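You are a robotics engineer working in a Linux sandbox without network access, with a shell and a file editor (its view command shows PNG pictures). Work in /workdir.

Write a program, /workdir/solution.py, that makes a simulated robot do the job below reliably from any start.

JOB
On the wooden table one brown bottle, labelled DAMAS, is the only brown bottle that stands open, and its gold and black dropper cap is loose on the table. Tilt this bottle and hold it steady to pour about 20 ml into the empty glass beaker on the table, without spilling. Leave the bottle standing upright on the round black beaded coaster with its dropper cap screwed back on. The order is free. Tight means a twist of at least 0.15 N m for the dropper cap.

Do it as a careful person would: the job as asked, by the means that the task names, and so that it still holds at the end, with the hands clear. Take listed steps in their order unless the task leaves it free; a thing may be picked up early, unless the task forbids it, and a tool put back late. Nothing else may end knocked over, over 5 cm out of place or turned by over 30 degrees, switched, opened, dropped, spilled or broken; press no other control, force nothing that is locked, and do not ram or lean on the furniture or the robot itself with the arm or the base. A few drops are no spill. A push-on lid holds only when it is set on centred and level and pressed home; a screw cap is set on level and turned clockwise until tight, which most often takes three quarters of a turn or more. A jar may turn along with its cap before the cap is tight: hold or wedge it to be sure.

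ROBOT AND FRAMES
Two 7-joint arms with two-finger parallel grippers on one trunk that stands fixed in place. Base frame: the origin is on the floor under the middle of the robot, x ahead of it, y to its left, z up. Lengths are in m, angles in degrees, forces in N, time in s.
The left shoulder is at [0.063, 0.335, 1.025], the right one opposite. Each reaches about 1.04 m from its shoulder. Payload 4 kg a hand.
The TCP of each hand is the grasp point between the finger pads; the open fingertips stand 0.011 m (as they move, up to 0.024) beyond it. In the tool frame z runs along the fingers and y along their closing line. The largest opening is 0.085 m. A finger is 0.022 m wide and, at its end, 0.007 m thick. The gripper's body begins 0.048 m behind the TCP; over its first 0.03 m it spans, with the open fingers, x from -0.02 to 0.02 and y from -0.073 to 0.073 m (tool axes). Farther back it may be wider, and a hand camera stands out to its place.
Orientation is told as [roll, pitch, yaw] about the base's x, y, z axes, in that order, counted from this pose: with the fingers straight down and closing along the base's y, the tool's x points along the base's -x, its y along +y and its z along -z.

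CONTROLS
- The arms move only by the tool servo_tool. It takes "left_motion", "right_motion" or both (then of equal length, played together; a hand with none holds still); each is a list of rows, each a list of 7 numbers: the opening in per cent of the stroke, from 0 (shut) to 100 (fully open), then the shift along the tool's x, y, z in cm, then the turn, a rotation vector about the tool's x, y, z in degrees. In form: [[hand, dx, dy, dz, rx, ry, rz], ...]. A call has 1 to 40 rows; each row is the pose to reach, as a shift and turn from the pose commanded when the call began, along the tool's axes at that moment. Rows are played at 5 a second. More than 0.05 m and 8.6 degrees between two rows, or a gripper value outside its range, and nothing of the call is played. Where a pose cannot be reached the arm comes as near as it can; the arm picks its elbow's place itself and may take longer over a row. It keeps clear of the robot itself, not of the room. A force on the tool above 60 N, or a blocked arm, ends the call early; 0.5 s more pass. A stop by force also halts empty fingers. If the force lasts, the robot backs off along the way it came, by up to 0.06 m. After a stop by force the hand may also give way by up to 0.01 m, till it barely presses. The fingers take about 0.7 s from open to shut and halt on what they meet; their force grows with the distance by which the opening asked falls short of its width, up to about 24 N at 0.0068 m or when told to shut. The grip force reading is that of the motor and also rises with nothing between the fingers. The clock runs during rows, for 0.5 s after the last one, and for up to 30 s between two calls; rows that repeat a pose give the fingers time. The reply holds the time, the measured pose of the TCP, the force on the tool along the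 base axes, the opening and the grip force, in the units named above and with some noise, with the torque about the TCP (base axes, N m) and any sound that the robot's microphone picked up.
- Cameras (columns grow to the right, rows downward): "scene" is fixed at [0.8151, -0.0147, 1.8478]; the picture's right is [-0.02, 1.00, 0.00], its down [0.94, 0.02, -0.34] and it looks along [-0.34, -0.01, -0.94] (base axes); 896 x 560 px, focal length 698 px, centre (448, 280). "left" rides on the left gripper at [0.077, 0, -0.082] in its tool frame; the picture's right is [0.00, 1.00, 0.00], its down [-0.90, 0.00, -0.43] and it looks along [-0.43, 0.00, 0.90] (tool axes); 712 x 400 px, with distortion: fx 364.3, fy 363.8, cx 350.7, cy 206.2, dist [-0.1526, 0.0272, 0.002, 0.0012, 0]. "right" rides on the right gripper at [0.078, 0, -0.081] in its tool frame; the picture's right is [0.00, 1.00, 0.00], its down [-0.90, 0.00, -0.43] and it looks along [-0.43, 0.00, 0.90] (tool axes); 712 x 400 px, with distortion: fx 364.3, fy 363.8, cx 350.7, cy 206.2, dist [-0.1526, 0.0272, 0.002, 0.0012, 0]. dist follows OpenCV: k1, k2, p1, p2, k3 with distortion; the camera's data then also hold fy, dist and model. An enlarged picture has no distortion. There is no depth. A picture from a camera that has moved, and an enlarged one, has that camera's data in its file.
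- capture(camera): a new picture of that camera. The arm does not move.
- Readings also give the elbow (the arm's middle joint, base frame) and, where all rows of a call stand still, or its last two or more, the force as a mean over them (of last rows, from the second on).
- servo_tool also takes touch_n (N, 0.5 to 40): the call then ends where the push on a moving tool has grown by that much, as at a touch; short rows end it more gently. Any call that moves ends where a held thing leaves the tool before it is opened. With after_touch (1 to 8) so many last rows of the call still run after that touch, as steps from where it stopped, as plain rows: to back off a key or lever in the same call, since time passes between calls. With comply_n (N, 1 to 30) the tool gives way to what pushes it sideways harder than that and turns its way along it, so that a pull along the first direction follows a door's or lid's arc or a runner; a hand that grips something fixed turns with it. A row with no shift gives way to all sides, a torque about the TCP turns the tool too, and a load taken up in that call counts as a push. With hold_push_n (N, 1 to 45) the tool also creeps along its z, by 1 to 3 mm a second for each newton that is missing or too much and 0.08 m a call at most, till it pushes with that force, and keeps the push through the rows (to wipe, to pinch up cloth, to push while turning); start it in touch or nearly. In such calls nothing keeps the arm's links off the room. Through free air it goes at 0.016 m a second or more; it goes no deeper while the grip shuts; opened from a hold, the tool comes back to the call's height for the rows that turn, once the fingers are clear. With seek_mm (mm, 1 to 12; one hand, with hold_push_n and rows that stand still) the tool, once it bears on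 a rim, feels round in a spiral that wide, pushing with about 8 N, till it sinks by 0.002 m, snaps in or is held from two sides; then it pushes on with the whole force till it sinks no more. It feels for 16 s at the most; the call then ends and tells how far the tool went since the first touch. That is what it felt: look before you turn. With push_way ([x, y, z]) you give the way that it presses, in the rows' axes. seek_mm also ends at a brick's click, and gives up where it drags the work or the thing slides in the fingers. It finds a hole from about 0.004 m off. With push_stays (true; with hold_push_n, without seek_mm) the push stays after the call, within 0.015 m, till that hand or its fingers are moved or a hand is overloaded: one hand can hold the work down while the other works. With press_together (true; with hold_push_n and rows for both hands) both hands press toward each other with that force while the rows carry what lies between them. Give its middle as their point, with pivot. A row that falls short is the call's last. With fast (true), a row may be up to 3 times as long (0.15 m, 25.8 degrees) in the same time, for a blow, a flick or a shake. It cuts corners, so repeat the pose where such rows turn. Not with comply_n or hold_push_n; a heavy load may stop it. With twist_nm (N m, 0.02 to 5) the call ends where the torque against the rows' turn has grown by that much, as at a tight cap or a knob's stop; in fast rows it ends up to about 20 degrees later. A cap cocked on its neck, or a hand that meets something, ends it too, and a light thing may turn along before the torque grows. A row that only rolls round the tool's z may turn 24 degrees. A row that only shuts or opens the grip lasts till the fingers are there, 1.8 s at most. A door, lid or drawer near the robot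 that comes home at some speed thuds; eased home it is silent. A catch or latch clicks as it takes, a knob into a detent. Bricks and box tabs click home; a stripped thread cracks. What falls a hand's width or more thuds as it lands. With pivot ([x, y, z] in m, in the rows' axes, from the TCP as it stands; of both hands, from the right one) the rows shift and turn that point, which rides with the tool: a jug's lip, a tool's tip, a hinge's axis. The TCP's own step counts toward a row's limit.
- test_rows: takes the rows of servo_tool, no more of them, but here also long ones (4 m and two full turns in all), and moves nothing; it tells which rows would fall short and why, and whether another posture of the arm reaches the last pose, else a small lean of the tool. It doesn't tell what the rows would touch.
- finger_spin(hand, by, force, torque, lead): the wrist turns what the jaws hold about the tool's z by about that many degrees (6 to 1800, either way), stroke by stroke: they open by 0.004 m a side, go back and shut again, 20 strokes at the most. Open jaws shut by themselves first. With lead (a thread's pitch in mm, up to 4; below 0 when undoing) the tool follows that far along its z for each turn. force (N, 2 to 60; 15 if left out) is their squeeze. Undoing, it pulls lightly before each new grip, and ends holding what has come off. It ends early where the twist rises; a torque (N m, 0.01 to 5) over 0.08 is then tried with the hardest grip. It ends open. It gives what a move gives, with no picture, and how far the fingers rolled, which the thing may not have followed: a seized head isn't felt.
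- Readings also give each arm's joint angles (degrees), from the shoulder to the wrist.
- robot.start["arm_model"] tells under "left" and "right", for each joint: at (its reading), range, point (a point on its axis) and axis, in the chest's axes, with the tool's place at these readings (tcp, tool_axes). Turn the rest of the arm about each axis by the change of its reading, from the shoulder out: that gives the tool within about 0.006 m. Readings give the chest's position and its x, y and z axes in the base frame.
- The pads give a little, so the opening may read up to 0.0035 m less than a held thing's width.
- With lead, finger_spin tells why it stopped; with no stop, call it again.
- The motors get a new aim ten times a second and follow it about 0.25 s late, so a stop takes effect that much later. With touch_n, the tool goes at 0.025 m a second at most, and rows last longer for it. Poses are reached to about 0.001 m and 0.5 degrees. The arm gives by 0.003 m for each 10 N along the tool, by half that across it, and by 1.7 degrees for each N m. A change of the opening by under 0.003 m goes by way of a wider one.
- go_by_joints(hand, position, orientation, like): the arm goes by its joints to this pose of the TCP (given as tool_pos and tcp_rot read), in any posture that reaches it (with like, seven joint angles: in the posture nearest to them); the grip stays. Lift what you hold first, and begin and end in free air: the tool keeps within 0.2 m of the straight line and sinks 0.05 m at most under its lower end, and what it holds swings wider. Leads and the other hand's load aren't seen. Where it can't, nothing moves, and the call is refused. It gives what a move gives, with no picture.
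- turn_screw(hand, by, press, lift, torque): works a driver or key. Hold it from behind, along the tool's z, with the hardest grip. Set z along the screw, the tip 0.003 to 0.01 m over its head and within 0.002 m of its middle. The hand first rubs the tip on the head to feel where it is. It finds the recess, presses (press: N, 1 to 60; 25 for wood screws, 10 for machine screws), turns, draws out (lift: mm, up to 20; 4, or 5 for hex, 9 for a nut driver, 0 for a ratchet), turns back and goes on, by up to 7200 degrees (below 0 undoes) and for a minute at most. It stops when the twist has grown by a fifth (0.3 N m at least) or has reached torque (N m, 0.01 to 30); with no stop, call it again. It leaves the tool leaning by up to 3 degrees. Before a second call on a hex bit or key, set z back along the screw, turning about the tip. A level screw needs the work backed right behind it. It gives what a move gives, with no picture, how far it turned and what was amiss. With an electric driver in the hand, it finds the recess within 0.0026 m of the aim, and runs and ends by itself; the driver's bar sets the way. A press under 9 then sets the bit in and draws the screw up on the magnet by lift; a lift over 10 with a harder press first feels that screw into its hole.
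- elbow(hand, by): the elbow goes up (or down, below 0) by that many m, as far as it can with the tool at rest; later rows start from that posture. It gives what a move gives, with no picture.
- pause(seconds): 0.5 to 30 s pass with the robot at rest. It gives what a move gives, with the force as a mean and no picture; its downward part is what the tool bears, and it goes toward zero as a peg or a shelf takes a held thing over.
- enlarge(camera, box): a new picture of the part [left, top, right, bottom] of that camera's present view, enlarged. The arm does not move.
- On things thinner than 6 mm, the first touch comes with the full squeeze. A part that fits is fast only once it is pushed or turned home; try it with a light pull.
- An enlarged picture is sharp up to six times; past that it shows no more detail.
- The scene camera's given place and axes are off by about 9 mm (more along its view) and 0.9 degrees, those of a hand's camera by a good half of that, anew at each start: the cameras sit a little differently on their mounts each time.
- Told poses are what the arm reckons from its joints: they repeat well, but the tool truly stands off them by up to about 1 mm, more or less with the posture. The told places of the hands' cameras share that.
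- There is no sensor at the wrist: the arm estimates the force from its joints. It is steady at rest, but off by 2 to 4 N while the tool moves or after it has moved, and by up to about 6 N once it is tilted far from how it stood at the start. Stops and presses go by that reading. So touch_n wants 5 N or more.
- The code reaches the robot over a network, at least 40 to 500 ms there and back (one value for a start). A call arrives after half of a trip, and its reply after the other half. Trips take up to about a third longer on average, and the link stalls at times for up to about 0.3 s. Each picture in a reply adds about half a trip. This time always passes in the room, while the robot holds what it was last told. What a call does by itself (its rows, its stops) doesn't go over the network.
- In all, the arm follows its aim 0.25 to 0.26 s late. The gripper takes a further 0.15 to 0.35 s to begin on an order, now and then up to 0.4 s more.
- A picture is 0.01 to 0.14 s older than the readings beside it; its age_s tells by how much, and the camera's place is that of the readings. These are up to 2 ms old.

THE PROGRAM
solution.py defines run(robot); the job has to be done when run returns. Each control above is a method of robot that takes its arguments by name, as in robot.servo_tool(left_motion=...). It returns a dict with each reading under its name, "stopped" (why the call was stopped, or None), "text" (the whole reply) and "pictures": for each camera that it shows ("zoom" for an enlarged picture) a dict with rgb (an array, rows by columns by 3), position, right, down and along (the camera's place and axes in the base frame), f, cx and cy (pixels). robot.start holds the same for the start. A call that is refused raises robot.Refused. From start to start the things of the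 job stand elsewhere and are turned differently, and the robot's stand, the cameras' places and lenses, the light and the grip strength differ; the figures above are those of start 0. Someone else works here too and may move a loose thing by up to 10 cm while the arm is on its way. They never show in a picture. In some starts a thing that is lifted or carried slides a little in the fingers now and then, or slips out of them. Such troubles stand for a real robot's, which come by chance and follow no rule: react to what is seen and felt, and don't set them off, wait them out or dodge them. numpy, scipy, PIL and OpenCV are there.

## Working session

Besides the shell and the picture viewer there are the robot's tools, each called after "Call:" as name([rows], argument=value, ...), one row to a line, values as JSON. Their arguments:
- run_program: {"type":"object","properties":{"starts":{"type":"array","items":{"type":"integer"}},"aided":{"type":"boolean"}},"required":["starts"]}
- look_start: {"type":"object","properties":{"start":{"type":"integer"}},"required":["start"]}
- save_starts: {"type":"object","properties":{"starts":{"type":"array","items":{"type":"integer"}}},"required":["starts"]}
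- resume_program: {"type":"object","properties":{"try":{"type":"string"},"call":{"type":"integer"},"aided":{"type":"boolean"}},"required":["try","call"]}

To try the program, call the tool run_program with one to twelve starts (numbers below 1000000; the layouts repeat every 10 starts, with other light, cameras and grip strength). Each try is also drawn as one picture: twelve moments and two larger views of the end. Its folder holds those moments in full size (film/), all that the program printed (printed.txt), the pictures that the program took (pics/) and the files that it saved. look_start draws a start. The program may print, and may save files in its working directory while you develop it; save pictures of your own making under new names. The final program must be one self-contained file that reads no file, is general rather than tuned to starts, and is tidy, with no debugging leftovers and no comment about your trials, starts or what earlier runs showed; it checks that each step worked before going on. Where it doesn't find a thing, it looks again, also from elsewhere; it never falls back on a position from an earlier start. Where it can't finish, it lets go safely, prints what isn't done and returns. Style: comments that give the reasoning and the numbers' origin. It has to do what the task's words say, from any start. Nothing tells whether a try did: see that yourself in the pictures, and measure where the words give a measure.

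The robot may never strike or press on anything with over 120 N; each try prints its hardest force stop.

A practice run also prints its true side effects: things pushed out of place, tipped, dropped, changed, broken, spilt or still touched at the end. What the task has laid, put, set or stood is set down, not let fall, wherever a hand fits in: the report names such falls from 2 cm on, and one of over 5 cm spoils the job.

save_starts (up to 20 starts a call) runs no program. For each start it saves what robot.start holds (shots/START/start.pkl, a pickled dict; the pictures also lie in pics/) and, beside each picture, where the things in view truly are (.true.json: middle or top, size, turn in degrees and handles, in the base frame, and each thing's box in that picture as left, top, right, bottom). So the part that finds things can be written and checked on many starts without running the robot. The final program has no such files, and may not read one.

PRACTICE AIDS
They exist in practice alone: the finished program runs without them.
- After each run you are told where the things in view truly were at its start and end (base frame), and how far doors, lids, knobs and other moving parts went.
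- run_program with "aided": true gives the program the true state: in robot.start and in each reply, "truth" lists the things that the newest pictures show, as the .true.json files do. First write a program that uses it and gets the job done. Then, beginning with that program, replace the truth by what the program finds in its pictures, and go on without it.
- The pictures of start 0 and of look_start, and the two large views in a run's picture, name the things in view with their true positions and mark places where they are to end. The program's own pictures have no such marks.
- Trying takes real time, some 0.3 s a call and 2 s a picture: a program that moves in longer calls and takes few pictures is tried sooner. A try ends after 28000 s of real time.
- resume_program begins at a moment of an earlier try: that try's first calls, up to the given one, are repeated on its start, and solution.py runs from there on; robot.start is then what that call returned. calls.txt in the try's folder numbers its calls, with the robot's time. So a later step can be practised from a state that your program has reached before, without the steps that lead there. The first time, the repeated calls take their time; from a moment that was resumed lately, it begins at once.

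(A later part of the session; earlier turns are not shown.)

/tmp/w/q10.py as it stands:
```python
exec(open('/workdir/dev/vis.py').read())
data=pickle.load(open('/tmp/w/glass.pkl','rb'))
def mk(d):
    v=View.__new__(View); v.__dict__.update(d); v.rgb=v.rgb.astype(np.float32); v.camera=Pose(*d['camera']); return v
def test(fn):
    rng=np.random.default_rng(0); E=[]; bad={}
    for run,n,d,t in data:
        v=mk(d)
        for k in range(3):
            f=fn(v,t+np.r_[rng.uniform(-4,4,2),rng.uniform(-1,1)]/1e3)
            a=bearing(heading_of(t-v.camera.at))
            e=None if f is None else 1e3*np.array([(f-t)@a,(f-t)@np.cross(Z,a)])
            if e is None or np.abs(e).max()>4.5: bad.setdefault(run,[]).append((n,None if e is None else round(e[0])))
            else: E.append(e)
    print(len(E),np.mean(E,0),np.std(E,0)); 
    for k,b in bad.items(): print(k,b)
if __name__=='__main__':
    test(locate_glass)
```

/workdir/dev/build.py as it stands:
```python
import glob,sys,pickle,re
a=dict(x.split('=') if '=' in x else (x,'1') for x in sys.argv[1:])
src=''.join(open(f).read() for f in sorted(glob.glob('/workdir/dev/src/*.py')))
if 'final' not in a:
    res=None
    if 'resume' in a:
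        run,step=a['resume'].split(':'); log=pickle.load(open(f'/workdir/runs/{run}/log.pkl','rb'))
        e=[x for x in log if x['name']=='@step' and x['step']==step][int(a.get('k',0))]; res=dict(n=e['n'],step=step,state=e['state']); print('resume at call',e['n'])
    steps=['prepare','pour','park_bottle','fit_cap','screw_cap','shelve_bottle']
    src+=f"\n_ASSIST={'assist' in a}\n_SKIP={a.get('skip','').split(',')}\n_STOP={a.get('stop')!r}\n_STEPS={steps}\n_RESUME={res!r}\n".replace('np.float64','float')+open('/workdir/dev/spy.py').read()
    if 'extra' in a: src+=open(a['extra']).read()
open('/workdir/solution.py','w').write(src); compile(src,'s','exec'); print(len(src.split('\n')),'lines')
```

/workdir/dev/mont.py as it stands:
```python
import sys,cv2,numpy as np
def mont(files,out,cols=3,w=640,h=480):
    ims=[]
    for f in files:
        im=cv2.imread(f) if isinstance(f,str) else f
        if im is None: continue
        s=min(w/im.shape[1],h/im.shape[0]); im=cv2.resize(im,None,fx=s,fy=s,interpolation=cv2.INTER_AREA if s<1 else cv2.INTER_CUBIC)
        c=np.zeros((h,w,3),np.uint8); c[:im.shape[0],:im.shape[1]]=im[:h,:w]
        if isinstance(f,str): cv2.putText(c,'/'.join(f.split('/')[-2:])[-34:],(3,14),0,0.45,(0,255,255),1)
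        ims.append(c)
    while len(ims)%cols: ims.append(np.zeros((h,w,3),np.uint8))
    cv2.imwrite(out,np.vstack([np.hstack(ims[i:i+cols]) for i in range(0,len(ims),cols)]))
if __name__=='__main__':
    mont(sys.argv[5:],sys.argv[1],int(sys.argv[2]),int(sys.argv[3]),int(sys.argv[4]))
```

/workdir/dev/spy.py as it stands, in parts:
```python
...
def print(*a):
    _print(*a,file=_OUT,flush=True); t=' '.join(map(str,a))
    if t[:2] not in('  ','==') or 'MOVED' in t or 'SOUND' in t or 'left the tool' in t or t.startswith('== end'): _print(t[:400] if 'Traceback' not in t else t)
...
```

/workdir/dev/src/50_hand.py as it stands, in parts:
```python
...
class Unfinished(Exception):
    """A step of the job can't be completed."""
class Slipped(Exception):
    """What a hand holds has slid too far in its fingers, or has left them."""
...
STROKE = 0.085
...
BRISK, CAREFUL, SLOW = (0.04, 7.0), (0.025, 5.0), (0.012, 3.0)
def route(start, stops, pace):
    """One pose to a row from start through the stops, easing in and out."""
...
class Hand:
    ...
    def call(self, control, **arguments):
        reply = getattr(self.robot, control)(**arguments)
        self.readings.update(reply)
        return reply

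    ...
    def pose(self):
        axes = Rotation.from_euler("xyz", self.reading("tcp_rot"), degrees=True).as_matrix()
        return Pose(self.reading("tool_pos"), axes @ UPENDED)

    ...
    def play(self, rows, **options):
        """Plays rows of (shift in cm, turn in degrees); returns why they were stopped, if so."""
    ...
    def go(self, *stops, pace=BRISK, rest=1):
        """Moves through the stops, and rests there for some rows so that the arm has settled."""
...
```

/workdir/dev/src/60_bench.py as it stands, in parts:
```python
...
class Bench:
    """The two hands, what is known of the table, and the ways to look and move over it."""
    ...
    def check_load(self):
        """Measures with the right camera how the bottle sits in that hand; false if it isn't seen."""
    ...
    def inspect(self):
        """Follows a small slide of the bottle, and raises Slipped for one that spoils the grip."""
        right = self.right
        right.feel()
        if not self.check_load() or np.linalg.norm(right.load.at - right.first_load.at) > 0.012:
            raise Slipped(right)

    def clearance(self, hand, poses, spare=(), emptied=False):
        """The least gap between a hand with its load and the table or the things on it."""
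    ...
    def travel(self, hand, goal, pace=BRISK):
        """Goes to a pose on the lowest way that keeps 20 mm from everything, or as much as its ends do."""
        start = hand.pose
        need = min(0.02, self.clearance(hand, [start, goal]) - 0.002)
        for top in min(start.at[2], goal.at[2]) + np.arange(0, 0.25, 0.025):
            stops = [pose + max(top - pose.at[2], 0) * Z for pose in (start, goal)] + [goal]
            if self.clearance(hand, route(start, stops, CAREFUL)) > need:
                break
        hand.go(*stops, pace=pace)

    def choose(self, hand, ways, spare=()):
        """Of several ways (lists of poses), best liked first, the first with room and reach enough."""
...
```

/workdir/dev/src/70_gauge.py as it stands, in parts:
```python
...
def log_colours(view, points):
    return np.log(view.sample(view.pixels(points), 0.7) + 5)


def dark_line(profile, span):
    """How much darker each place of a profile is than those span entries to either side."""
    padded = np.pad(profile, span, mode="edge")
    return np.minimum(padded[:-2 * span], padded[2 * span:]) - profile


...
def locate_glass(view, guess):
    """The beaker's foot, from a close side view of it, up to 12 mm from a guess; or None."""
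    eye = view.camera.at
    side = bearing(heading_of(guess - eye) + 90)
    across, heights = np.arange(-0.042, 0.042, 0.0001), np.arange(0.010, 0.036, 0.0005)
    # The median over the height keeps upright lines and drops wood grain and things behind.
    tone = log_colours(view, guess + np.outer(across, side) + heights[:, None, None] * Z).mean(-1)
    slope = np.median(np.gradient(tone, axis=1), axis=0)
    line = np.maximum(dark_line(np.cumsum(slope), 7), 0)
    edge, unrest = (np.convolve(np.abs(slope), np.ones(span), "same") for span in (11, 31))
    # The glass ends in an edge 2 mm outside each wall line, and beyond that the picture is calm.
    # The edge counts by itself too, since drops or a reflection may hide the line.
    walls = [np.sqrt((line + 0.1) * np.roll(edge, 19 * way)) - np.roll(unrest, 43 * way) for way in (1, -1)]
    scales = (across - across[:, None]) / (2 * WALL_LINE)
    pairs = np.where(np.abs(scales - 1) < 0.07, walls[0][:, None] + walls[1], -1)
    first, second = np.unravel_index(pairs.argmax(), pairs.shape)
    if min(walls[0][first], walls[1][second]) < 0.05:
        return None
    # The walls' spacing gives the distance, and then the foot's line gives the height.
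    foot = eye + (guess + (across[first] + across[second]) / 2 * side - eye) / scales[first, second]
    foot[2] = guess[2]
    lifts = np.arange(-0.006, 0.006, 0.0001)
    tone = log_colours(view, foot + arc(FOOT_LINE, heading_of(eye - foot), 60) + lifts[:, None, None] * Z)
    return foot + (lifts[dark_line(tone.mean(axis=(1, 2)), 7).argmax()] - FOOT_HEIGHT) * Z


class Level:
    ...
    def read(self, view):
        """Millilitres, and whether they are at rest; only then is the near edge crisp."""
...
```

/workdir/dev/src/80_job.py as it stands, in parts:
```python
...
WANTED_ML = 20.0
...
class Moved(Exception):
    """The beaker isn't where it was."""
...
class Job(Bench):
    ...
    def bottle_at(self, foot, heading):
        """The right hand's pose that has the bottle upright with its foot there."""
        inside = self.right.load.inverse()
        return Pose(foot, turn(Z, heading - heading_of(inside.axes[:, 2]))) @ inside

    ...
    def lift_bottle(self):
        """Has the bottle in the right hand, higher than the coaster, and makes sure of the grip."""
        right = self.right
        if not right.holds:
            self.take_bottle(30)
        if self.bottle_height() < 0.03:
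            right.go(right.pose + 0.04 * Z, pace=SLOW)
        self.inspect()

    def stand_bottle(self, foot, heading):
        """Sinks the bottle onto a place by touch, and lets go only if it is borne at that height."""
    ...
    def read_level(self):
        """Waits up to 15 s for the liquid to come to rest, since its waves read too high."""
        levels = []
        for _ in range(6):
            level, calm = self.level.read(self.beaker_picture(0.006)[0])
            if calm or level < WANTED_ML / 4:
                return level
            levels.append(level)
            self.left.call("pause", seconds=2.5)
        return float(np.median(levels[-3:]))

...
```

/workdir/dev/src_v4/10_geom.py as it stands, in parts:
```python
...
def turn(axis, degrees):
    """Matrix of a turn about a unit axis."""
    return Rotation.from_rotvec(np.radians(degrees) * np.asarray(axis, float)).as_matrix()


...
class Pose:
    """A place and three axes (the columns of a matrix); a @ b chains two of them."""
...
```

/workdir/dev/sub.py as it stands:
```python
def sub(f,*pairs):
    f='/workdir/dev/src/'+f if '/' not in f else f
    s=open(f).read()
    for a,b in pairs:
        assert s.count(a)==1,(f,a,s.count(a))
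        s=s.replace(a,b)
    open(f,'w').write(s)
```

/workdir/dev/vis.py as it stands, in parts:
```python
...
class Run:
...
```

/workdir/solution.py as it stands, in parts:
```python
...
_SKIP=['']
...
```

```bash
cd /workdir; python3 - <<'E'
import sys; sys.path.insert(0,'/workdir/dev')
from sub import sub
sub('70_gauge.py',('''    tone = log_colours(view, guess + np.outer(across, side) + heights[:, None, None] * Z).mean(-1)
    slope = np.median(np.gradient(tone, axis=1), axis=0)
    line = np.maximum(dark_line(np.cumsum(slope), 7), 0)
    edge, unrest = (np.convolve(np.abs(slope), np.ones(span), "same") for span in (11, 31))
''','''    colours = log_colours(view, guess + np.outer(across, side) + heights[:, None, None] * Z)
    grey, blue = (np.median(np.gradient(tone, axis=1), axis=0)
                  for tone in (colours.mean(-1), colours[..., 2] - colours[..., 0]))
    line = np.maximum(dark_line(np.cumsum(grey), 7), 0)
    edge, unrest = (np.convolve(np.hypot(grey, 2 * blue), np.ones(span), "same") for span in (11, 31))
'''))
sub('80_job.py',('''            if calm or level < WANTED_ML / 4:
''','''            # A puddle never shows a crisp edge.
            if calm or self.poured <= level < WANTED_ML / 4:
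'''))
E
python3 /tmp/w/q10.py; sed -n '/== park/,/== fit_cap/p' runs/016_start54/spy.txt | cut -c1-250; sed -n '/== fit_cap/,/== screw/p' runs/016_start49/spy.txt | cut -c1-250
```

```text
744 [ 0.7784 -0.3273] [0.8587 0.9084]
== park_bottle after call 103, t=186, wall=769
  [104 186s] check_load right bottle True err [-1.1 -0.4 -0.1] sup [[0.45, 0.42, 0.35], [0.44, 0.42, 0.33], [0.3, 0.22, 0.27]] at [ 0.8589 -0.1345  1.0224] lean 0.1/1 cpu 0.18
  [108 200s] note {'cap': array([ -3. , -14.4,  -0.4]), 'coaster': array([-2. ,  5. , -0.4])}
  [111 207s] check_load right bottle True err [-1.9 -2.6  0.3] sup [[0.1, 0.04, 0.14], [0.09, 0.68, 0.41], [0.04, 0.21, 0.21]] at [0.6361 0.2857 0.9498] lean 0.3/7 cpu 0.17
Trying again, as the bottle has slipped in the right hand.
   stop 115 stopped in row 13 (right hand): the force on the tool change 
   stop 117 stopped in row 6 (right hand): the force on the tool changed 
== park_bottle after call 120, t=229, wall=877
  [123 232s] sight right bottle True err [0.1 0.4 0.6] sup [[0.73, 0.79, 0.52], [0.73, 0.79, 0.52], [0.71, 0.79, 0.52]] at [0.6831 0.0814 0.9401]  cpu 0.12
  [125 234s] sight right bottle True err [-0.1  0.4  0.6] sup [[0.64, 0.83, 0.53], [0.64, 0.83, 0.53], [0.64, 0.83, 0.53]] at [0.6829 0.0814 0.9401]  cpu 0.19
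  [128 240s] check_load right bottle True err [-0.5 -0.3  0.6] sup [[0.37, 0.63, 0.26], [0.37, 0.63, 0.27], [0.37, 0.63, 0.27]] at [0.6835 0.0807 0.9401] lean 0.0/0 cpu 0.18
  [130 242s] check_load right bottle True err [ 0.2 -0.6  0.8] sup [[0.38, 0.64, 0.27], [0.38, 0.63, 0.27], [0.38, 0.64, 0.27]] at [0.6832 0.0814 0.9803] lean 0.0/0 cpu 0.18
  [134 247s] note {'cap': array([ -4.6, -18.2,  -0.4]), 'coaster': 'missing'}
  [136 252s] check_load right bottle True err [-1.3 -0.9 -0.1] sup [[0.09, 0.65, 0.35], [0.12, 0.64, 0.37], [0.09, 0.23, 0.11]] at [0.6386 0.2979 0.9594] lean 0.2/2 cpu 0.19
   stop 138 stopped in row 18 (right hand): the force on the tool change 
  [142 263s] sight right bottle True err [ 0.1 -0.2  0.6] sup [[0.76, 0.76, 0.58], [0.76, 0.76, 0.58], [0.76, 0.76, 0.58]] at [0.6421 0.3028 0.9401]  cpu 0.19
== fit_cap after call 143, t=267, wall=962
== fit_cap after call 102, t=187, wall=727
  [105 191s] sight left cap True err [ 0.2 -0.1 -1. ] sup [[0.75, 0.71, 0.35, 0.59], [0.75, 0.71, 0.36, 0.59], [0.42, 0.01, 0.21, 0.02]] at [0.6904 0.1099 0.954 ]  cpu 0.58
  [107 194s] sight left cap True err [-0.5 -0.4 -1. ] sup [[0.79, 0.7, 0.35, 0.65], [0.79, 0.7, 0.35, 0.65], [0.3, 0.19, 0.1, 0.02]] at [0.6897 0.1096 0.954 ]  cpu 0.77
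  [120 217s] hanging_cap (array([ 0.2, -0.5, -0.3]), np.float64(8.2)) 8
  [124 222s] sight right bottle True err [1.8 2.1 0. ] sup [[0.95, 0.58, 0.63], [0.95, 0.58, 0.63], [0.95, 0.58, 0.63]] at [0.6508 0.2511 0.9395]  cpu 0.12
  [126 224s] sight right bottle True err [1.6 1.6 0. ] sup [[0.76, 0.41, 0.51], [0.76, 0.42, 0.51], [0.76, 0.41, 0.51]] at [0.6506 0.2506 0.9395]  cpu 0.17
  [129 229s] check_load right bottle True err [2.1 1.3 0. ] sup [[0.64, 0.55, 0.5], [0.64, 0.55, 0.5], [0.64, 0.55, 0.5]] at [0.6511 0.2503 0.9395] lean 0.0/0 cpu 0.17
  [130 229s] sight left bottle True err [ 1.5 -0.4  0. ] sup [[0.57, 0.85, 0.29], [0.57, 0.85, 0.31], [0.57, 0.85, 0.31]] at [0.6505 0.2486 0.9395]  cpu 0.14
   stop 133 stopped in row 6 (left hand): the force on the tool changed  
  [141 244s] hanging_cap (array([-0.1, -0.9,  0.2]), np.float64(4.4)) 4
  [145 250s] sight right bottle True err [2.1 2.3 0. ] sup [[0.98, 0.58, 0.63], [0.98, 0.58, 0.63], [0.98, 0.58, 0.63]] at [0.6511 0.2513 0.9395]  cpu 0.12
  [147 252s] sight right bottle True err [1.4 1.3 0. ] sup [[0.75, 0.45, 0.52], [0.75, 0.44, 0.51], [0.75, 0.44, 0.51]] at [0.6504 0.2503 0.9395]  cpu 0.19
  [150 257s] check_load right bottle True err [ 0.9  1.  -1. ] sup [[0.61, 0.52, 0.48], [0.61, 0.52, 0.48], [0.6, 0.53, 0.48]] at [0.6509 0.25   0.9395] lean 0.0/0 cpu 0.20
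  [151 257s] sight left bottle True err [ 1.9 -1.2 -1. ] sup [[0.67, 0.73, 0.25], [0.67, 0.73, 0.25], [0.67, 0.73, 0.25]] at [0.6519 0.2478 0.9395]  cpu 0.17
  [155 264s] tube_offset [ 2.2 -1.5 -0. ] [ 2. -1. 51.]
  [156 264s] tube_offset [ 0.3  0.5 -0. ] [ 2. -1. 51.]
  [158 266s] tube_offset [ 0.4 -0.3 -0. ] [ 0.  0. 51.]
  [159 266s] tube_offset [ 0.2  0.3 -0. ] [ 0.  0. 51.]
   stop 160 stopped in row 18 (left hand): the force on the tool changed 
== screw_cap after call 162, t=273, wall=956
```

```bash
cd /workdir; cat > /tmp/w/q13.py <<'E'
exec(open('/workdir/dev/vis.py').read())
for run,a,b in (('016_start54',104,138),('014_start24',78,88),('014_start33',80,94)):
    R=Run(run); print(run)
    for n in range(a,b):
        e=R.calls[n]; r=e['rep']
        if 'right_motion' in e['args']:
            rows=np.array(e['args']['right_motion'])
            print(n,len(rows),'t',r['time_s'],r['right_tool_pos'],r['right_tcp_rot'],'j',r['right_joint angles'],'F',r['right_wrist_force'],'w',r['right_width'],r['right_grip_force'],(r['stopped'] or '')[:30])
        elif r.get('truth'): print(n,e['name'],e['args'].get('camera'),[(t['name'][-6:],t['centre'],t['tilt'],t['yaw']) for t in r['truth'] if t['name'] in('dropper cap','dropper bottle')])
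E
python3 /tmp/w/q13.py | cut -c1-230
```

```text
016_start54
104 capture right [('bottle', [0.86, -0.134, 1.086], 1, -67.0), ('er cap', [0.727, 0.16, 0.955], 90, -90.0)]
105 servo_tool None [('bottle', [0.86, -0.134, 1.086], 1, -67.0), ('er cap', [0.727, 0.16, 0.955], 90, -90.0)]
106 go_by_joints None [('bottle', [0.86, -0.134, 1.086], 1, -67.0), ('er cap', [0.727, 0.16, 0.955], 90, -90.0)]
107 servo_tool None [('bottle', [0.86, -0.134, 1.086], 1, -67.0), ('er cap', [0.727, 0.16, 0.955], 90, -90.0)]
108 capture left [('bottle', [0.86, -0.134, 1.086], 1, -67.0), ('er cap', [0.727, 0.16, 0.955], 90, -90.0)]
109 22 t 205.6 [0.6396, 0.2904, 1.085] [-0.1, 75.0, -125.1] j [32.0, 45.0, -19.3, 78.3, 18.7, -15.7, -2.7] F [-0.3, 1.8, -2.3] w 0.0436 40.3 
110 4 t 207.1 [0.6406, 0.2918, 1.035] [-1.3, 75.5, -126.3] j [33.1, 49.1, -17.1, 80.7, 17.3, -22.9, -1.2] F [0.3, 0.3, -2.6] w 0.0436 40.4 
111 capture right [('bottle', [0.638, 0.288, 1.013], 7, -13.0), ('er cap', [0.727, 0.16, 0.955], 90, -90.0)]
112 6 t 209.6 [0.6411, 0.2912, 1.0749] [-1.4, 75.5, -126.4] j [32.1, 46.1, -19.0, 78.8, 18.3, -17.7, -2.3] F [1.3, 2.1, -3.3] w 0.0436 40.4 
113 14 t 213.1 [0.6818, 0.0796, 1.0862] [-0.4, 75.2, -140.2] j [20.3, 32.6, -12.3, 101.6, 15.7, -28.6, -5.0] F [0.7, 0.2, -2.1] w 0.0436 40.4 
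114 22 t 218.2 [0.6822, 0.0794, 1.0417] [-0.4, 75.2, -140.2] j [21.3, 37.1, -10.8, 103.9, 14.1, -35.3, -2.7] F [0.5, 1.2, -1.1] w 0.0436 40.2 
115 18 t 221.5 [0.6816, 0.0796, 1.0273] [-0.3, 75.3, -140.1] j [21.6, 38.7, -10.5, 104.6, 13.7, -37.6, -2.0] F [0.6, 1.7, 1.0] w 0.0436 40.7 stopped in row 13 (right hand)
116 pause None [('bottle', [0.678, 0.076, 1.005], 7, -27.0), ('er cap', [0.727, 0.16, 0.955], 90, -90.0)]
117 11 t 224.6 [0.6815, 0.0797, 1.0273] [-0.2, 75.2, -140.0] j [21.6, 38.6, -10.5, 104.6, 13.6, -37.6, -1.9] F [1.0, 0.9, 0.7] w 0.0436 40.4 stopped in row 6 (right hand):
118 pause None [('bottle', [0.678, 0.076, 1.005], 7, -27.0), ('er cap', [0.727, 0.16, 0.955], 90, -90.0)]
119 1 t 227.5 [0.6814, 0.0799, 1.0272] [0.1, 75.2, -139.7] j [21.7, 38.6, -10.5, 104.5, 13.6, -37.4, -1.9] F [1.2, 1.0, -0.8] w 0.0851 0.0 
120 6 t 229.4 [0.6298, 0.0358, 1.0453] [0.1, 75.2, -139.7] j [18.3, 31.0, -11.4, 116.6, 15.2, -41.8, -2.6] F [-0.3, 2.1, -2.0] w 0.0851 0.1 
121 1 t 230.3 [0.63, 0.0358, 1.045] [0.1, 75.1, -139.7] j [18.3, 31.0, -11.4, 116.5, 15.2, -41.8, -2.6] F [-0.4, 2.3, -1.7] w 0.0851 0.0 
122 5 t 232.1 [0.5789, -0.0063, 1.0605] [0.1, 75.2, -140.2] j [15.1, 23.4, -12.1, 127.4, 16.6, -45.3, -3.6] F [0.2, 0.7, -0.3] w 0.0851 0.0 
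123 capture right [('bottle', [0.683, 0.081, 1.003], 0, -27.0), ('er cap', [0.727, 0.16, 0.955], 90, -90.0)]
124 6 t 234.5 [0.6346, 0.0418, 1.0243] [-0.7, 74.7, -140.5] j [19.1, 34.0, -11.3, 115.9, 13.9, -43.6, -1.1] F [-0.7, 1.3, -1.4] w 0.0851 0.0 
125 capture right [('bottle', [0.683, 0.081, 1.003], 0, -27.0), ('er cap', [0.727, 0.16, 0.955], 90, -90.0)]
126 9 t 237.5 [0.6837, 0.0807, 1.0068] [0.3, 75.0, -139.6] j [21.7, 41.1, -10.6, 104.7, 12.7, -39.8, -0.3] F [-0.7, 2.1, -0.9] w 0.0851 0.2 
127 1 t 239.7 [0.6835, 0.0808, 1.0073] [0.4, 75.1, -139.6] j [21.7, 41.1, -10.6, 104.8, 12.7, -39.8, -0.2] F [-0.6, 2.0, -0.9] w 0.0436 41.1 
128 capture right [('bottle', [0.684, 0.081, 1.003], 0, -28.0), ('er cap', [0.727, 0.16, 0.955], 90, -90.0)]
129 7 t 242.3 [0.6832, 0.0815, 1.0475] [0.4, 75.1, -139.6] j [21.0, 36.7, -11.8, 103.2, 13.3, -34.0, -1.7] F [0.7, 0.9, -3.2] w 0.0436 41.1 
130 capture right [('bottle', [0.683, 0.082, 1.043], 0, -28.0), ('er cap', [0.727, 0.16, 0.955], 90, -90.0)]
131 servo_tool None [('bottle', [0.683, 0.082, 1.043], 0, -28.0), ('er cap', [0.727, 0.16, 0.955], 90, -90.0)]
132 go_by_joints None [('bottle', [0.683, 0.082, 1.043], 0, -28.0), ('er cap', [0.727, 0.16, 0.955], 90, -90.0)]
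133 servo_tool None [('bottle', [0.683, 0.082, 1.043], 0, -28.0), ('er cap', [0.727, 0.16, 0.955], 90, -90.0)]
134 capture left [('bottle', [0.683, 0.082, 1.043], 0, -28.0), ('er cap', [0.727, 0.16, 0.955], 90, -90.0)]
135 16 t 251.6 [0.6403, 0.3004, 1.0322] [0.5, 74.9, -124.6] j [34.0, 49.7, -17.0, 79.2, 15.9, -21.5, 0.3] F [0.8, 0.6, -2.8] w 0.0436 41.7 
136 capture right [('bottle', [0.64, 0.299, 1.023], 2, -13.0), ('er cap', [0.727, 0.16, 0.955], 90, -90.0)]
137 4 t 253.6 [0.6425, 0.3018, 1.0389] [0.5, 75.0, -124.6] j [33.9, 49.5, -17.3, 78.3, 16.2, -20.4, 0.1] F [1.9, 0.9, -3.1] w 0.0436 41.2 
014_start24
78 capture right [('bottle', [0.855, -0.131, 1.089], 0, -67.0), ('er cap', [0.727, 0.16, 0.955], 90, -90.0)]
79 servo_tool None [('bottle', [0.855, -0.131, 1.089], 0, -67.0), ('er cap', [0.727, 0.16, 0.955], 90, -90.0)]
80 go_by_joints None [('bottle', [0.855, -0.131, 1.089], 0, -67.0), ('er cap', [0.727, 0.16, 0.955], 90, -90.0)]
81 servo_tool None [('bottle', [0.855, -0.131, 1.089], 0, -67.0), ('er cap', [0.727, 0.16, 0.955], 90, -90.0)]
82 capture left [('bottle', [0.855, -0.131, 1.089], 0, -67.0), ('er cap', [0.727, 0.16, 0.955], 90, -90.0)]
83 22 t 163.9 [0.6492, 0.2894, 1.0804] [-0.4, 75.2, -125.2] j [30.2, 46.5, -21.3, 76.9, 20.7, -15.4, -2.7] F [-0.3, -0.3, -3.0] w 0.0437 22.6 
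84 4 t 165.6 [0.6495, 0.2901, 1.0299] [0.0, 74.7, -125.3] j [32.3, 49.9, -17.8, 79.1, 18.2, -21.1, -1.1] F [-0.3, -1.5, -1.7] w 0.0437 21.8 
85 capture right [('bottle', [0.648, 0.29, 1.022], 3, -13.0), ('er cap', [0.727, 0.16, 0.955], 90, -90.0)]
86 4 t 169.0 [0.6517, 0.2919, 1.0367] [-0.5, 75.1, -125.2] j [31.3, 50.1, -19.3, 78.3, 19.8, -20.5, -1.5] F [-0.8, 0.7, -3.7] w 0.0437 22.7 
87 20 t 173.0 [0.652, 0.2921, 1.0124] [-0.4, 75.1, -125.2] j [31.8, 52.1, -18.3, 79.1, 19.2, -23.4, -0.7] F [-0.5, -1.2, 1.3] w 0.0437 22.6 stopped in row 16 (right hand)
014_start33
80 capture right [('bottle', [0.812, -0.173, 1.046], 89, -178.0), ('er cap', [0.677, 0.11, 0.955], 90, -90.0)]
81 enlarge left [('bottle', [0.812, -0.173, 1.046], 89, -178.0), ('er cap', [0.677, 0.11, 0.955], 90, -90.0)]
82 pause None [('bottle', [0.812, -0.173, 1.046], 89, -178.0), ('er cap', [0.677, 0.11, 0.955], 90, -90.0)]
83 enlarge left [('bottle', [0.812, -0.173, 1.046], 89, -178.0), ('er cap', [0.677, 0.11, 0.955], 90, -90.0)]
84 21 t 160.6 [0.807, -0.184, 1.0931] [0.2, 74.8, -179.9] j [36.2, 35.0, 28.0, 97.5, -20.8, -22.3, 0.8] F [2.0, 4.4, 0.3] w 0.0437 17.3 
85 enlarge left [('bottle', [0.807, -0.184, 1.084], 3, -113.0), ('er cap', [0.677, 0.11, 0.955], 90, -90.0)]
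86 capture right [('bottle', [0.807, -0.184, 1.083], 3, -113.0), ('er cap', [0.677, 0.11, 0.955], 90, -90.0)]
87 servo_tool None [('bottle', [0.807, -0.184, 1.084], 3, -113.0), ('er cap', [0.677, 0.11, 0.955], 90, -90.0)]
88 go_by_joints None [('bottle', [0.807, -0.184, 1.084], 3, -113.0), ('er cap', [0.677, 0.11, 0.955], 90, -90.0)]
89 servo_tool None [('bottle', [0.807, -0.184, 1.084], 3, -113.0), ('er cap', [0.677, 0.11, 0.955], 90, -90.0)]
90 capture left [('bottle', [0.807, -0.184, 1.084], 3, -113.0), ('er cap', [0.677, 0.11, 0.955], 90, -90.0)]
91 22 t 181.0 [0.6003, 0.2497, 1.1113] [0.7, 69.9, -124.3] j [28.9, 35.9, -22.2, 85.5, 19.1, -8.5, -3.9] F [-2.9, 1.5, -2.5] w 0.0437 17.2 
92 5 t 182.9 [0.6001, 0.2499, 1.0367] [0.2, 70.1, -124.7] j [31.7, 41.3, -17.2, 90.8, 16.9, -20.0, -1.7] F [-1.3, 3.7, -1.4] w 0.0437 16.8 
93 capture right [('bottle', [0.599, 0.249, 1.024], 1, -57.0), ('er cap', [0.677, 0.11, 0.955], 90, -90.0)]
```

View /workdir/runs/016_start54/film.png

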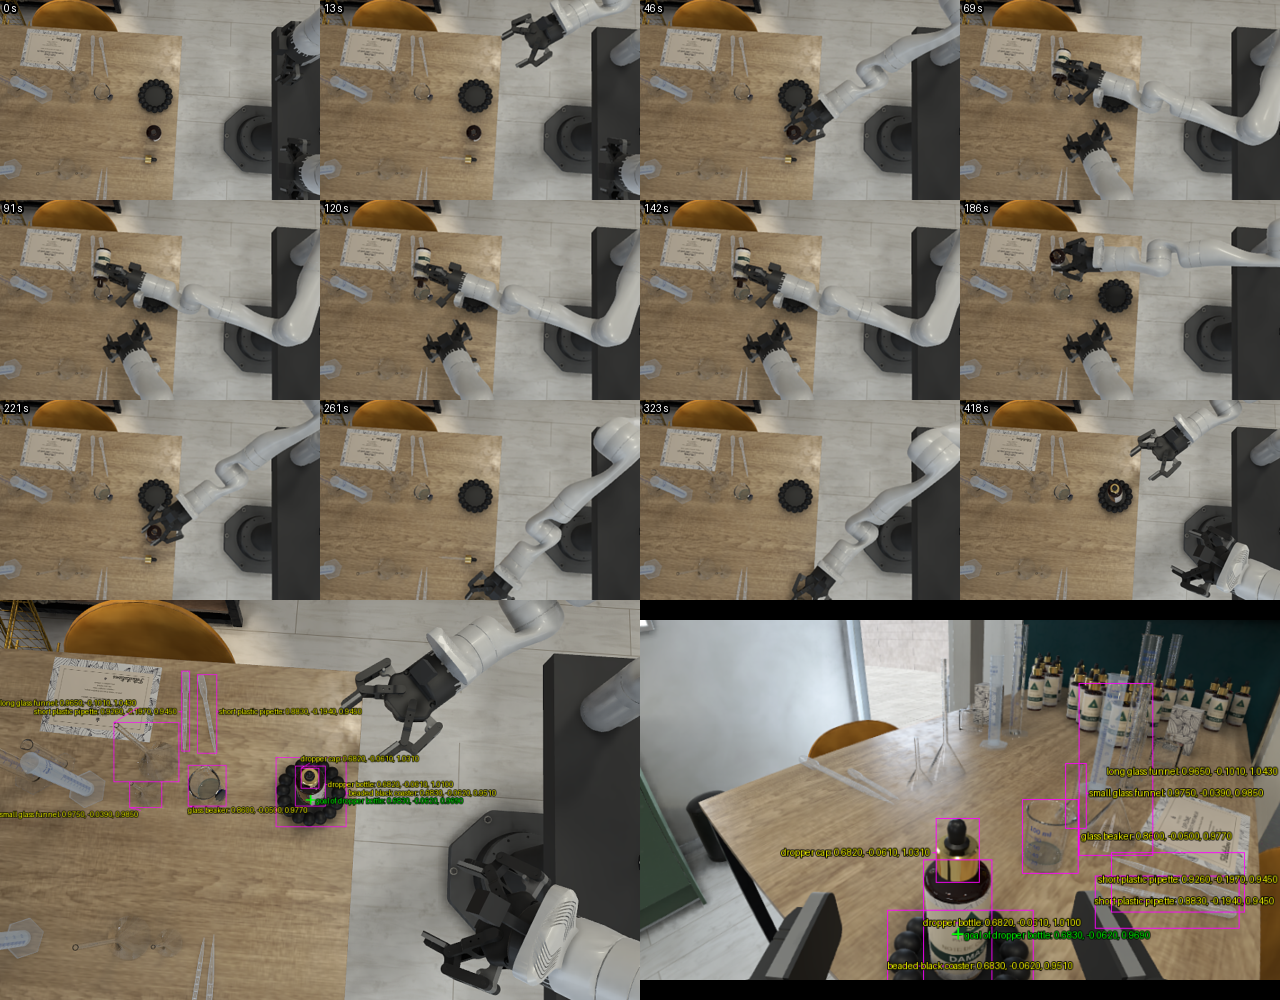

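```bash
cd /workdir; python3 - <<'E'
import sys; sys.path.insert(0,'/workdir/dev')
from sub import sub
sub('80_job.py',('''        self.inspect()
        right.go(self.bottle_at(over, heading), pace=SLOW)
''','''        if not self.check_load():
            raise Slipped(right)
        right.go(self.bottle_at(over, heading), pace=SLOW)
'''))
sub('60_bench.py',('''            stops = [pose + max(top - pose.at[2], 0) * Z for pose in (start, goal)] + [goal]
            if self.clearance(hand, route(start, stops, CAREFUL)) > need:
                break
        hand.go(*stops, pace=pace)
''','''            stops = [pose + max(top - pose.at[2], 0) * Z for pose in (start, goal)]
            if self.clearance(hand, route(start, [*stops, goal], CAREFUL)) > need:
                break
        # A load needs more room below, since it may slide down on the way.
        hand.go(*(stop + (0.015 if hand.holds else 0) * Z for stop in stops), goal, pace=pace)
'''))
E
sed -n '/def pour(self)/,/^    def take_cap/p' dev/src/80_job.py; cat runs/014_start24/printed.txt | grep -n -i -B3 -A12 "trying again" | cut -c1-220 | head -70
```

```text
    def pour(self):
        left, right = self.left, self.right
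        # The left camera faces the bottle's mouth; each new attempt gives it another background.
        for side in (-55, -45, -62, -38):
            self.raise_left(WATCH)
            self.lift_bottle()
            waiting = self.pouring_way()[0]
            heading = round(heading_of(waiting.axes[:, 2]))
            right.go(right.pose + max(0.085 - self.bottle_height(), 0) * Z, pace=CAREFUL, rest=0)
            self.travel(right, waiting, CAREFUL)
            self.travel(left, self.watching_pose(heading + side))
            try:
                self.sight_beaker()
                self.inspect()
                try:
                    self.fill(heading)
                finally:
                    right.go(*(self.pouring_pose(heading, tilt) for tilt in (DRY_TILT, 57, 45)), waiting,
                             pace=CAREFUL)
                self.poured = self.read_level()
                if self.poured > ENOUGH_ML - 1:
                    print(f"The beaker holds about {self.poured:.0f} ml.")
                    return
            except Moved:
                self.look_again("beaker")
        raise Unfinished(f"the pour doesn't get past {self.poured:.0f} ml")

    # ------------------------------------------------------------ capping

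    def capping_place(self, plan):
        """Bare table where both hands have room, and the left one reaches the cap from above."""
        cap = self.things["cap"]
        places = plan.open_places(BOTTLE_RADIUS + 0.018)
        # The left hand's knuckles need 0.11 m to either side of the lying cap.
        places = places[np.abs((places - cap.at) @ np.cross(cap.axes[:, 2], Z)) > 0.11]
        for place in sorted(places, key=lambda place: apart(place, [0.57, 0.25]))[:400]:
            above = Pose(place + 0.16 * Z, attitude(CAPPING, 90))
            steady = Pose(place + 0.075 * Z, attitude(STEADYING, 6))
            if self.left.slack(above) > 0.02 and self.clearance(
                    self.right, [steady.backed(0.1), steady], emptied=True) > 0.004:
                return place
        raise Unfinished("no room on the table to cap the bottle")

    def park_bottle(self):
        self.lift_bottle()
        for _ in range(TRIES):
            plan = self.look_down()
            self.note(plan, ["cap", "coaster"])
            standing = self.stand_bottle(self.capping_place(plan), STEADYING)
            self.travel(self.right, self.resting_pose(), BRISK if standing else CAREFUL)
            if standing:
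                return
        raise Unfinished("can't stand the bottle on the table")

    def take_cap(self):
42-  [125 236s] sight left bottle True err [ 0.6 -0.5  0.8] sup [[0.54, 0.75, 0.54], [0.54, 0.75, 0.54], [0.54, 0.75, 0.54]] at [0.6526 0.2945 0.9403]  cpu 0.14
43-   stop 128 stopped in row 10 (left hand): the force on the tool changed 
44-  [131 249s] check_load left cap True err [ 6.2 -4.7  0.5] sup [[0.19, 0.14, 0.61, 0.42], [0.19, 0.12, 0.62, 0.42], [0.18, 0.09, 0.65, 0.33]] at [0.5863 0.3407 1.1902] lean 4.1/6 cpu 0.36
45:Trying again, as the cap has slipped in the left hand.
46-   stop 142 stopped in row 3 (left hand): the force on the tool changed  
47-== fit_cap after call 145, t=284, wall=989
48-  [148 287s] sight left cap True err [ 0.1 -0.2  0.3] sup [[0.77, 0.37, 0.42, 0.54], [0.77, 0.37, 0.42, 0.54], [0.77, 0.37, 0.42, 0.54]] at [0.6893 0.1575 0.9533]  cpu 0.58
49-  [150 290s] sight left cap True err [ 0.2 -0.6  0.3] sup [[0.77, 0.85, 0.32, 0.4], [0.77, 0.85, 0.32, 0.4], [0.15, 0.18, 0.35, 0.07]] at [0.6894 0.1571 0.9533]  cpu 0.78
50-  [155 298s] check_load left cap True err [-1.8  0.  -8. ] sup [[0.57, 0.03, 0.6, 0.61], [0.58, 0.03, 0.6, 0.61], [0.61, 0.25, 0.6, 0.59]] at [0.6885 0.1577 0.9773] lean 86.3/88 cpu 0.36
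51-  [162 314s] sight right bottle True err [-1.9 -3.7  0.8] sup [[0.52, 0.64, 0.47], [0.52, 0.64, 0.47], [0.52, 0.67, 0.47]] at [0.6501 0.2913 0.9403]  cpu 0.12
52-  [164 317s] sight right bottle True err [-1.2 -3.7  0.8] sup [[0.43, 0.61, 0.32], [0.43, 0.61, 0.32], [0.43, 0.61, 0.32]] at [0.6508 0.2913 0.9403]  cpu 0.15
53-  [167 323s] check_load right bottle True err [ 0.6 -1.1 -0.5] sup [[0.71, 0.64, 0.34], [0.71, 0.65, 0.34], [0.71, 0.64, 0.37]] at [0.6526 0.2939 0.939 ] lean 0.0/0 cpu 0.47
54-  [168 323s] check_load left cap True err [ 7.  -4.6  0.7] sup [[0.31, 0.2, 0.51, 0.44], [0.58, 0.54, 0.48, 0.43], [0.61, 0.5, 0.42, 0.48]] at [0.5768 0.3443 1.1904] lean 4.4/2 cpu 0.36
55-  [170 323s] sight left bottle True err [-0.2 -0.3  0.8] sup [[0.52, 0.75, 0.48], [0.52, 0.75, 0.48], [0.52, 0.75, 0.48]] at [0.6518 0.2947 0.9403]  cpu 0.15
56-   stop 173 stopped in row 6 (left hand): the force on the tool changed  
57-  [176 336s] check_load left cap True err [ 6.1 -4.5 -0.3] sup [[0.57, 0.55, 0.51, 0.58], [0.59, 0.55, 0.51, 0.57], [0.28, 0.19, 0.75, 0.53]] at [0.5775 0.348  1.1885] lean 1.1/1 cpu 0.34
--
63-  [191 358s] tube_offset [ 0.4  0.5 -0. ] [-2.  2. 56.]
64-   stop 192 stopped in row 14 (left hand): the force on the tool changed 
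65-  [195 369s] check_load left cap True err [ 5.1 -3.8 -2.5] sup [[0.26, 0.57, 0.39, 0.51], [0.21, 0.17, 0.7, 0.46], [0.26, 0.14, 0.65, 0.6]] at [0.5755 0.3481 1.1882] lean 4.9/6 cpu 0.37
66:Trying again, as the cap has slipped in the left hand.
67-   stop 205 stopped in row 3 (left hand): the force on the tool changed  
68-== fit_cap after call 208, t=402, wall=1249
69-  [211 406s] sight left cap True err [-0.3 -0.3  0.3] sup [[0.79, 0.71, 0.39, 0.61], [0.75, 0.71, 0.39, 0.61], [0.75, 0.71, 0.39, 0.6]] at [0.6829 0.1558 0.9533]  cpu 0.63
70-  [213 409s] sight left cap True err [-0.5 -0.6  0.3] sup [[0.77, 0.89, 0.29, 0.43], [0.77, 0.89, 0.29, 0.43], [0.16, 0.06, 0.25, 0.03]] at [0.6828 0.1555 0.9533]  cpu 0.81
71-  [218 417s] check_load left cap True err [-0.2 -0.  -7.7] sup [[0.27, 0.14, 0.72, 0.65], [0.57, 0.0, 0.6, 0.64], [0.45, 0.29, 0.71, 0.61]] at [0.6821 0.156  0.9772] lean 87.1/88 cpu 0.34
72-  [225 433s] sight right bottle True err [ 0.4 -0.8 -0.5] sup [[0.91, 0.73, 0.65], [0.91, 0.73, 0.65], [0.91, 0.73, 0.65]] at [0.6504 0.2952 0.939 ]  cpu 0.11
73-  [227 436s] sight right bottle True err [ 0.3 -1.4 -0.5] sup [[0.59, 0.69, 0.66], [0.59, 0.69, 0.66], [0.59, 0.69, 0.66]] at [0.6503 0.2946 0.939 ]  cpu 0.17
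74-  [230 442s] check_load right bottle True err [-0.1 -1.1 -0.5] sup [[0.69, 0.66, 0.39], [0.69, 0.66, 0.39], [0.69, 0.66, 0.38]] at [0.6499 0.2949 0.939 ] lean 0.0/0 cpu 0.51
75-  [231 442s] check_load left cap True err [ 3.8 -2.8  1.3] sup [[0.62, 0.59, 0.52, 0.48], [0.6, 0.59, 0.54, 0.49], [0.29, 0.12, 0.72, 0.47]] at [0.5773 0.3469 1.1901] lean 0.8/2 cpu 0.35
76-  [233 442s] sight left bottle True err [ 1.5 -1.2 -0.5] sup [[0.49, 0.73, 0.43], [0.49, 0.73, 0.43], [0.49, 0.73, 0.43]] at [0.6515 0.2948 0.939 ]  cpu 0.12
77-  [237 453s] tube_offset [-2.4  1.8  0. ] [-2.  1. 51.]
78-  [238 453s] tube_offset [-0.1 -0.1  0. ] [-2.  1. 51.]
```

```bash
cd /workdir; cat > /tmp/w/inj1.py <<'E'

# ---- injections
_LAY={0:(0.77,0.05,0.679,0.601),1:(0.667,0.172,0.81,0.602),2:(0.77,0.1,0.81,0.602),3:(0.77,0.05,0.81,0.633),4:(0.676,0.074,0.86,0.683),5:(0.638,0.15,0.647,0.682),6:(0.634,0.081,0.81,0.602),7:(0.82,0.05,0.86,0.678),8:(0.82,0.05,0.716,0.66),9:(0.688,0.051,0.86,0.673)}
_spy_run=run
def _once(cls,name,before=None,after=None,when=lambda *a,**k:True,nth=1):
    m0=getattr(cls,name); left=[nth]
    def g(self,*a,**k):
        hit=left[0]>0 and when(self,*a,**k)
        if hit: left[0]-=1; hit=left[0]==0
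        if hit: print('INJECT',name)
        if hit and before: before(self)
        r=m0(self,*a,**k)
        if hit and after: after(self)
        return r
    setattr(cls,name,g)
def _shift(name,dx,dy,spin=0):
    def f(job):
        p=job.things[name]; job.things[name]=Pose(p.at+[dx,dy,0],turn(Z,spin)@p.axes)
    return f
def _raise(e):
    def f(job): raise e(job)
    return f
def _drop(hand):
    def f(job):
        h=getattr(job,hand); z=[0.0]*6
        h.call('servo_tool',**{hand+'_motion':[[min(100,100*(h.grip_width+0.016)/STROKE),*z]]*3}); h.call('pause',seconds=0.5)
        h.call('servo_tool',**{hand+'_motion':[[min(100,100*(h.grip_width+0.016)/STROKE),0,0,-5,0,0,0]]*3}); h.play([z]); 
    return f
def run(robot):
    T={t['name']:t['centre'] for t in robot.start['truth']}
    key=np.array([*T['dropper bottle'][:2],T['glass beaker'][0],T['beaded black coaster'][0]])
    L=min(_LAY,key=lambda i:np.abs(key-_LAY[i]).sum()); print('layout',L)
    if L in(3,4,5,6,7,8,9): _SKIP.append('pour')
    if L==0:
        _once(Job,'prepare',after=lambda j:_shift('beaker',0.05,0.07)(j))
        _once(Job,'take_cap',before=_shift('cap',0.03,-0.085,25))
    if L==1: _once(Job,'read_level',before=_raise(lambda j:Moved()),when=lambda j:j.poured>5)
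    if L==2: _once(Job,'read_level',before=_raise(lambda j:Slipped(j.right)),when=lambda j:j.poured>5)
    if L==3: _once(Job,'take_cap',after=_drop('left'))
    if L==4:
        n0=Bench.note; c=[0]
        def note(self,plan,names,*a):
            c[0]+=1
            return list(names) if c[0]==1 else n0(self,plan,names,*a)
        Bench.note=note
        _once(Job,'lift_bottle',before=_shift('coaster',0.03,-0.09),when=lambda j:j.bottle!='bottle')
    if L==5:
        ch=collar_height; c=[0]
        def ch1(*a):
            c[0]+=1
            return np.inf if c[0]==1 else ch(*a)
        globals()['collar_height']=ch1
    if L==6: _once(Job,'centre_cap',before=_raise(lambda j:Unfinished('injected')))
    if L==7: _once(Job,'measure_cap',before=_shift('bottle',0.03,-0.08))
    if L==8: _once(Job,'lift_bottle',after=_drop('right'),when=lambda j:j.bottle!='bottle')
    if L==9:
        _once(Job,'prepare',after=_shift('bottle',-0.04,0.085))
        _once(Job,'centre_cap',before=_raise(lambda j:Slipped(j.left)))
    _spy_run(robot)
E
python3 dev/build.py extra=/tmp/w/inj1.py
```

```text
1585 lines
```

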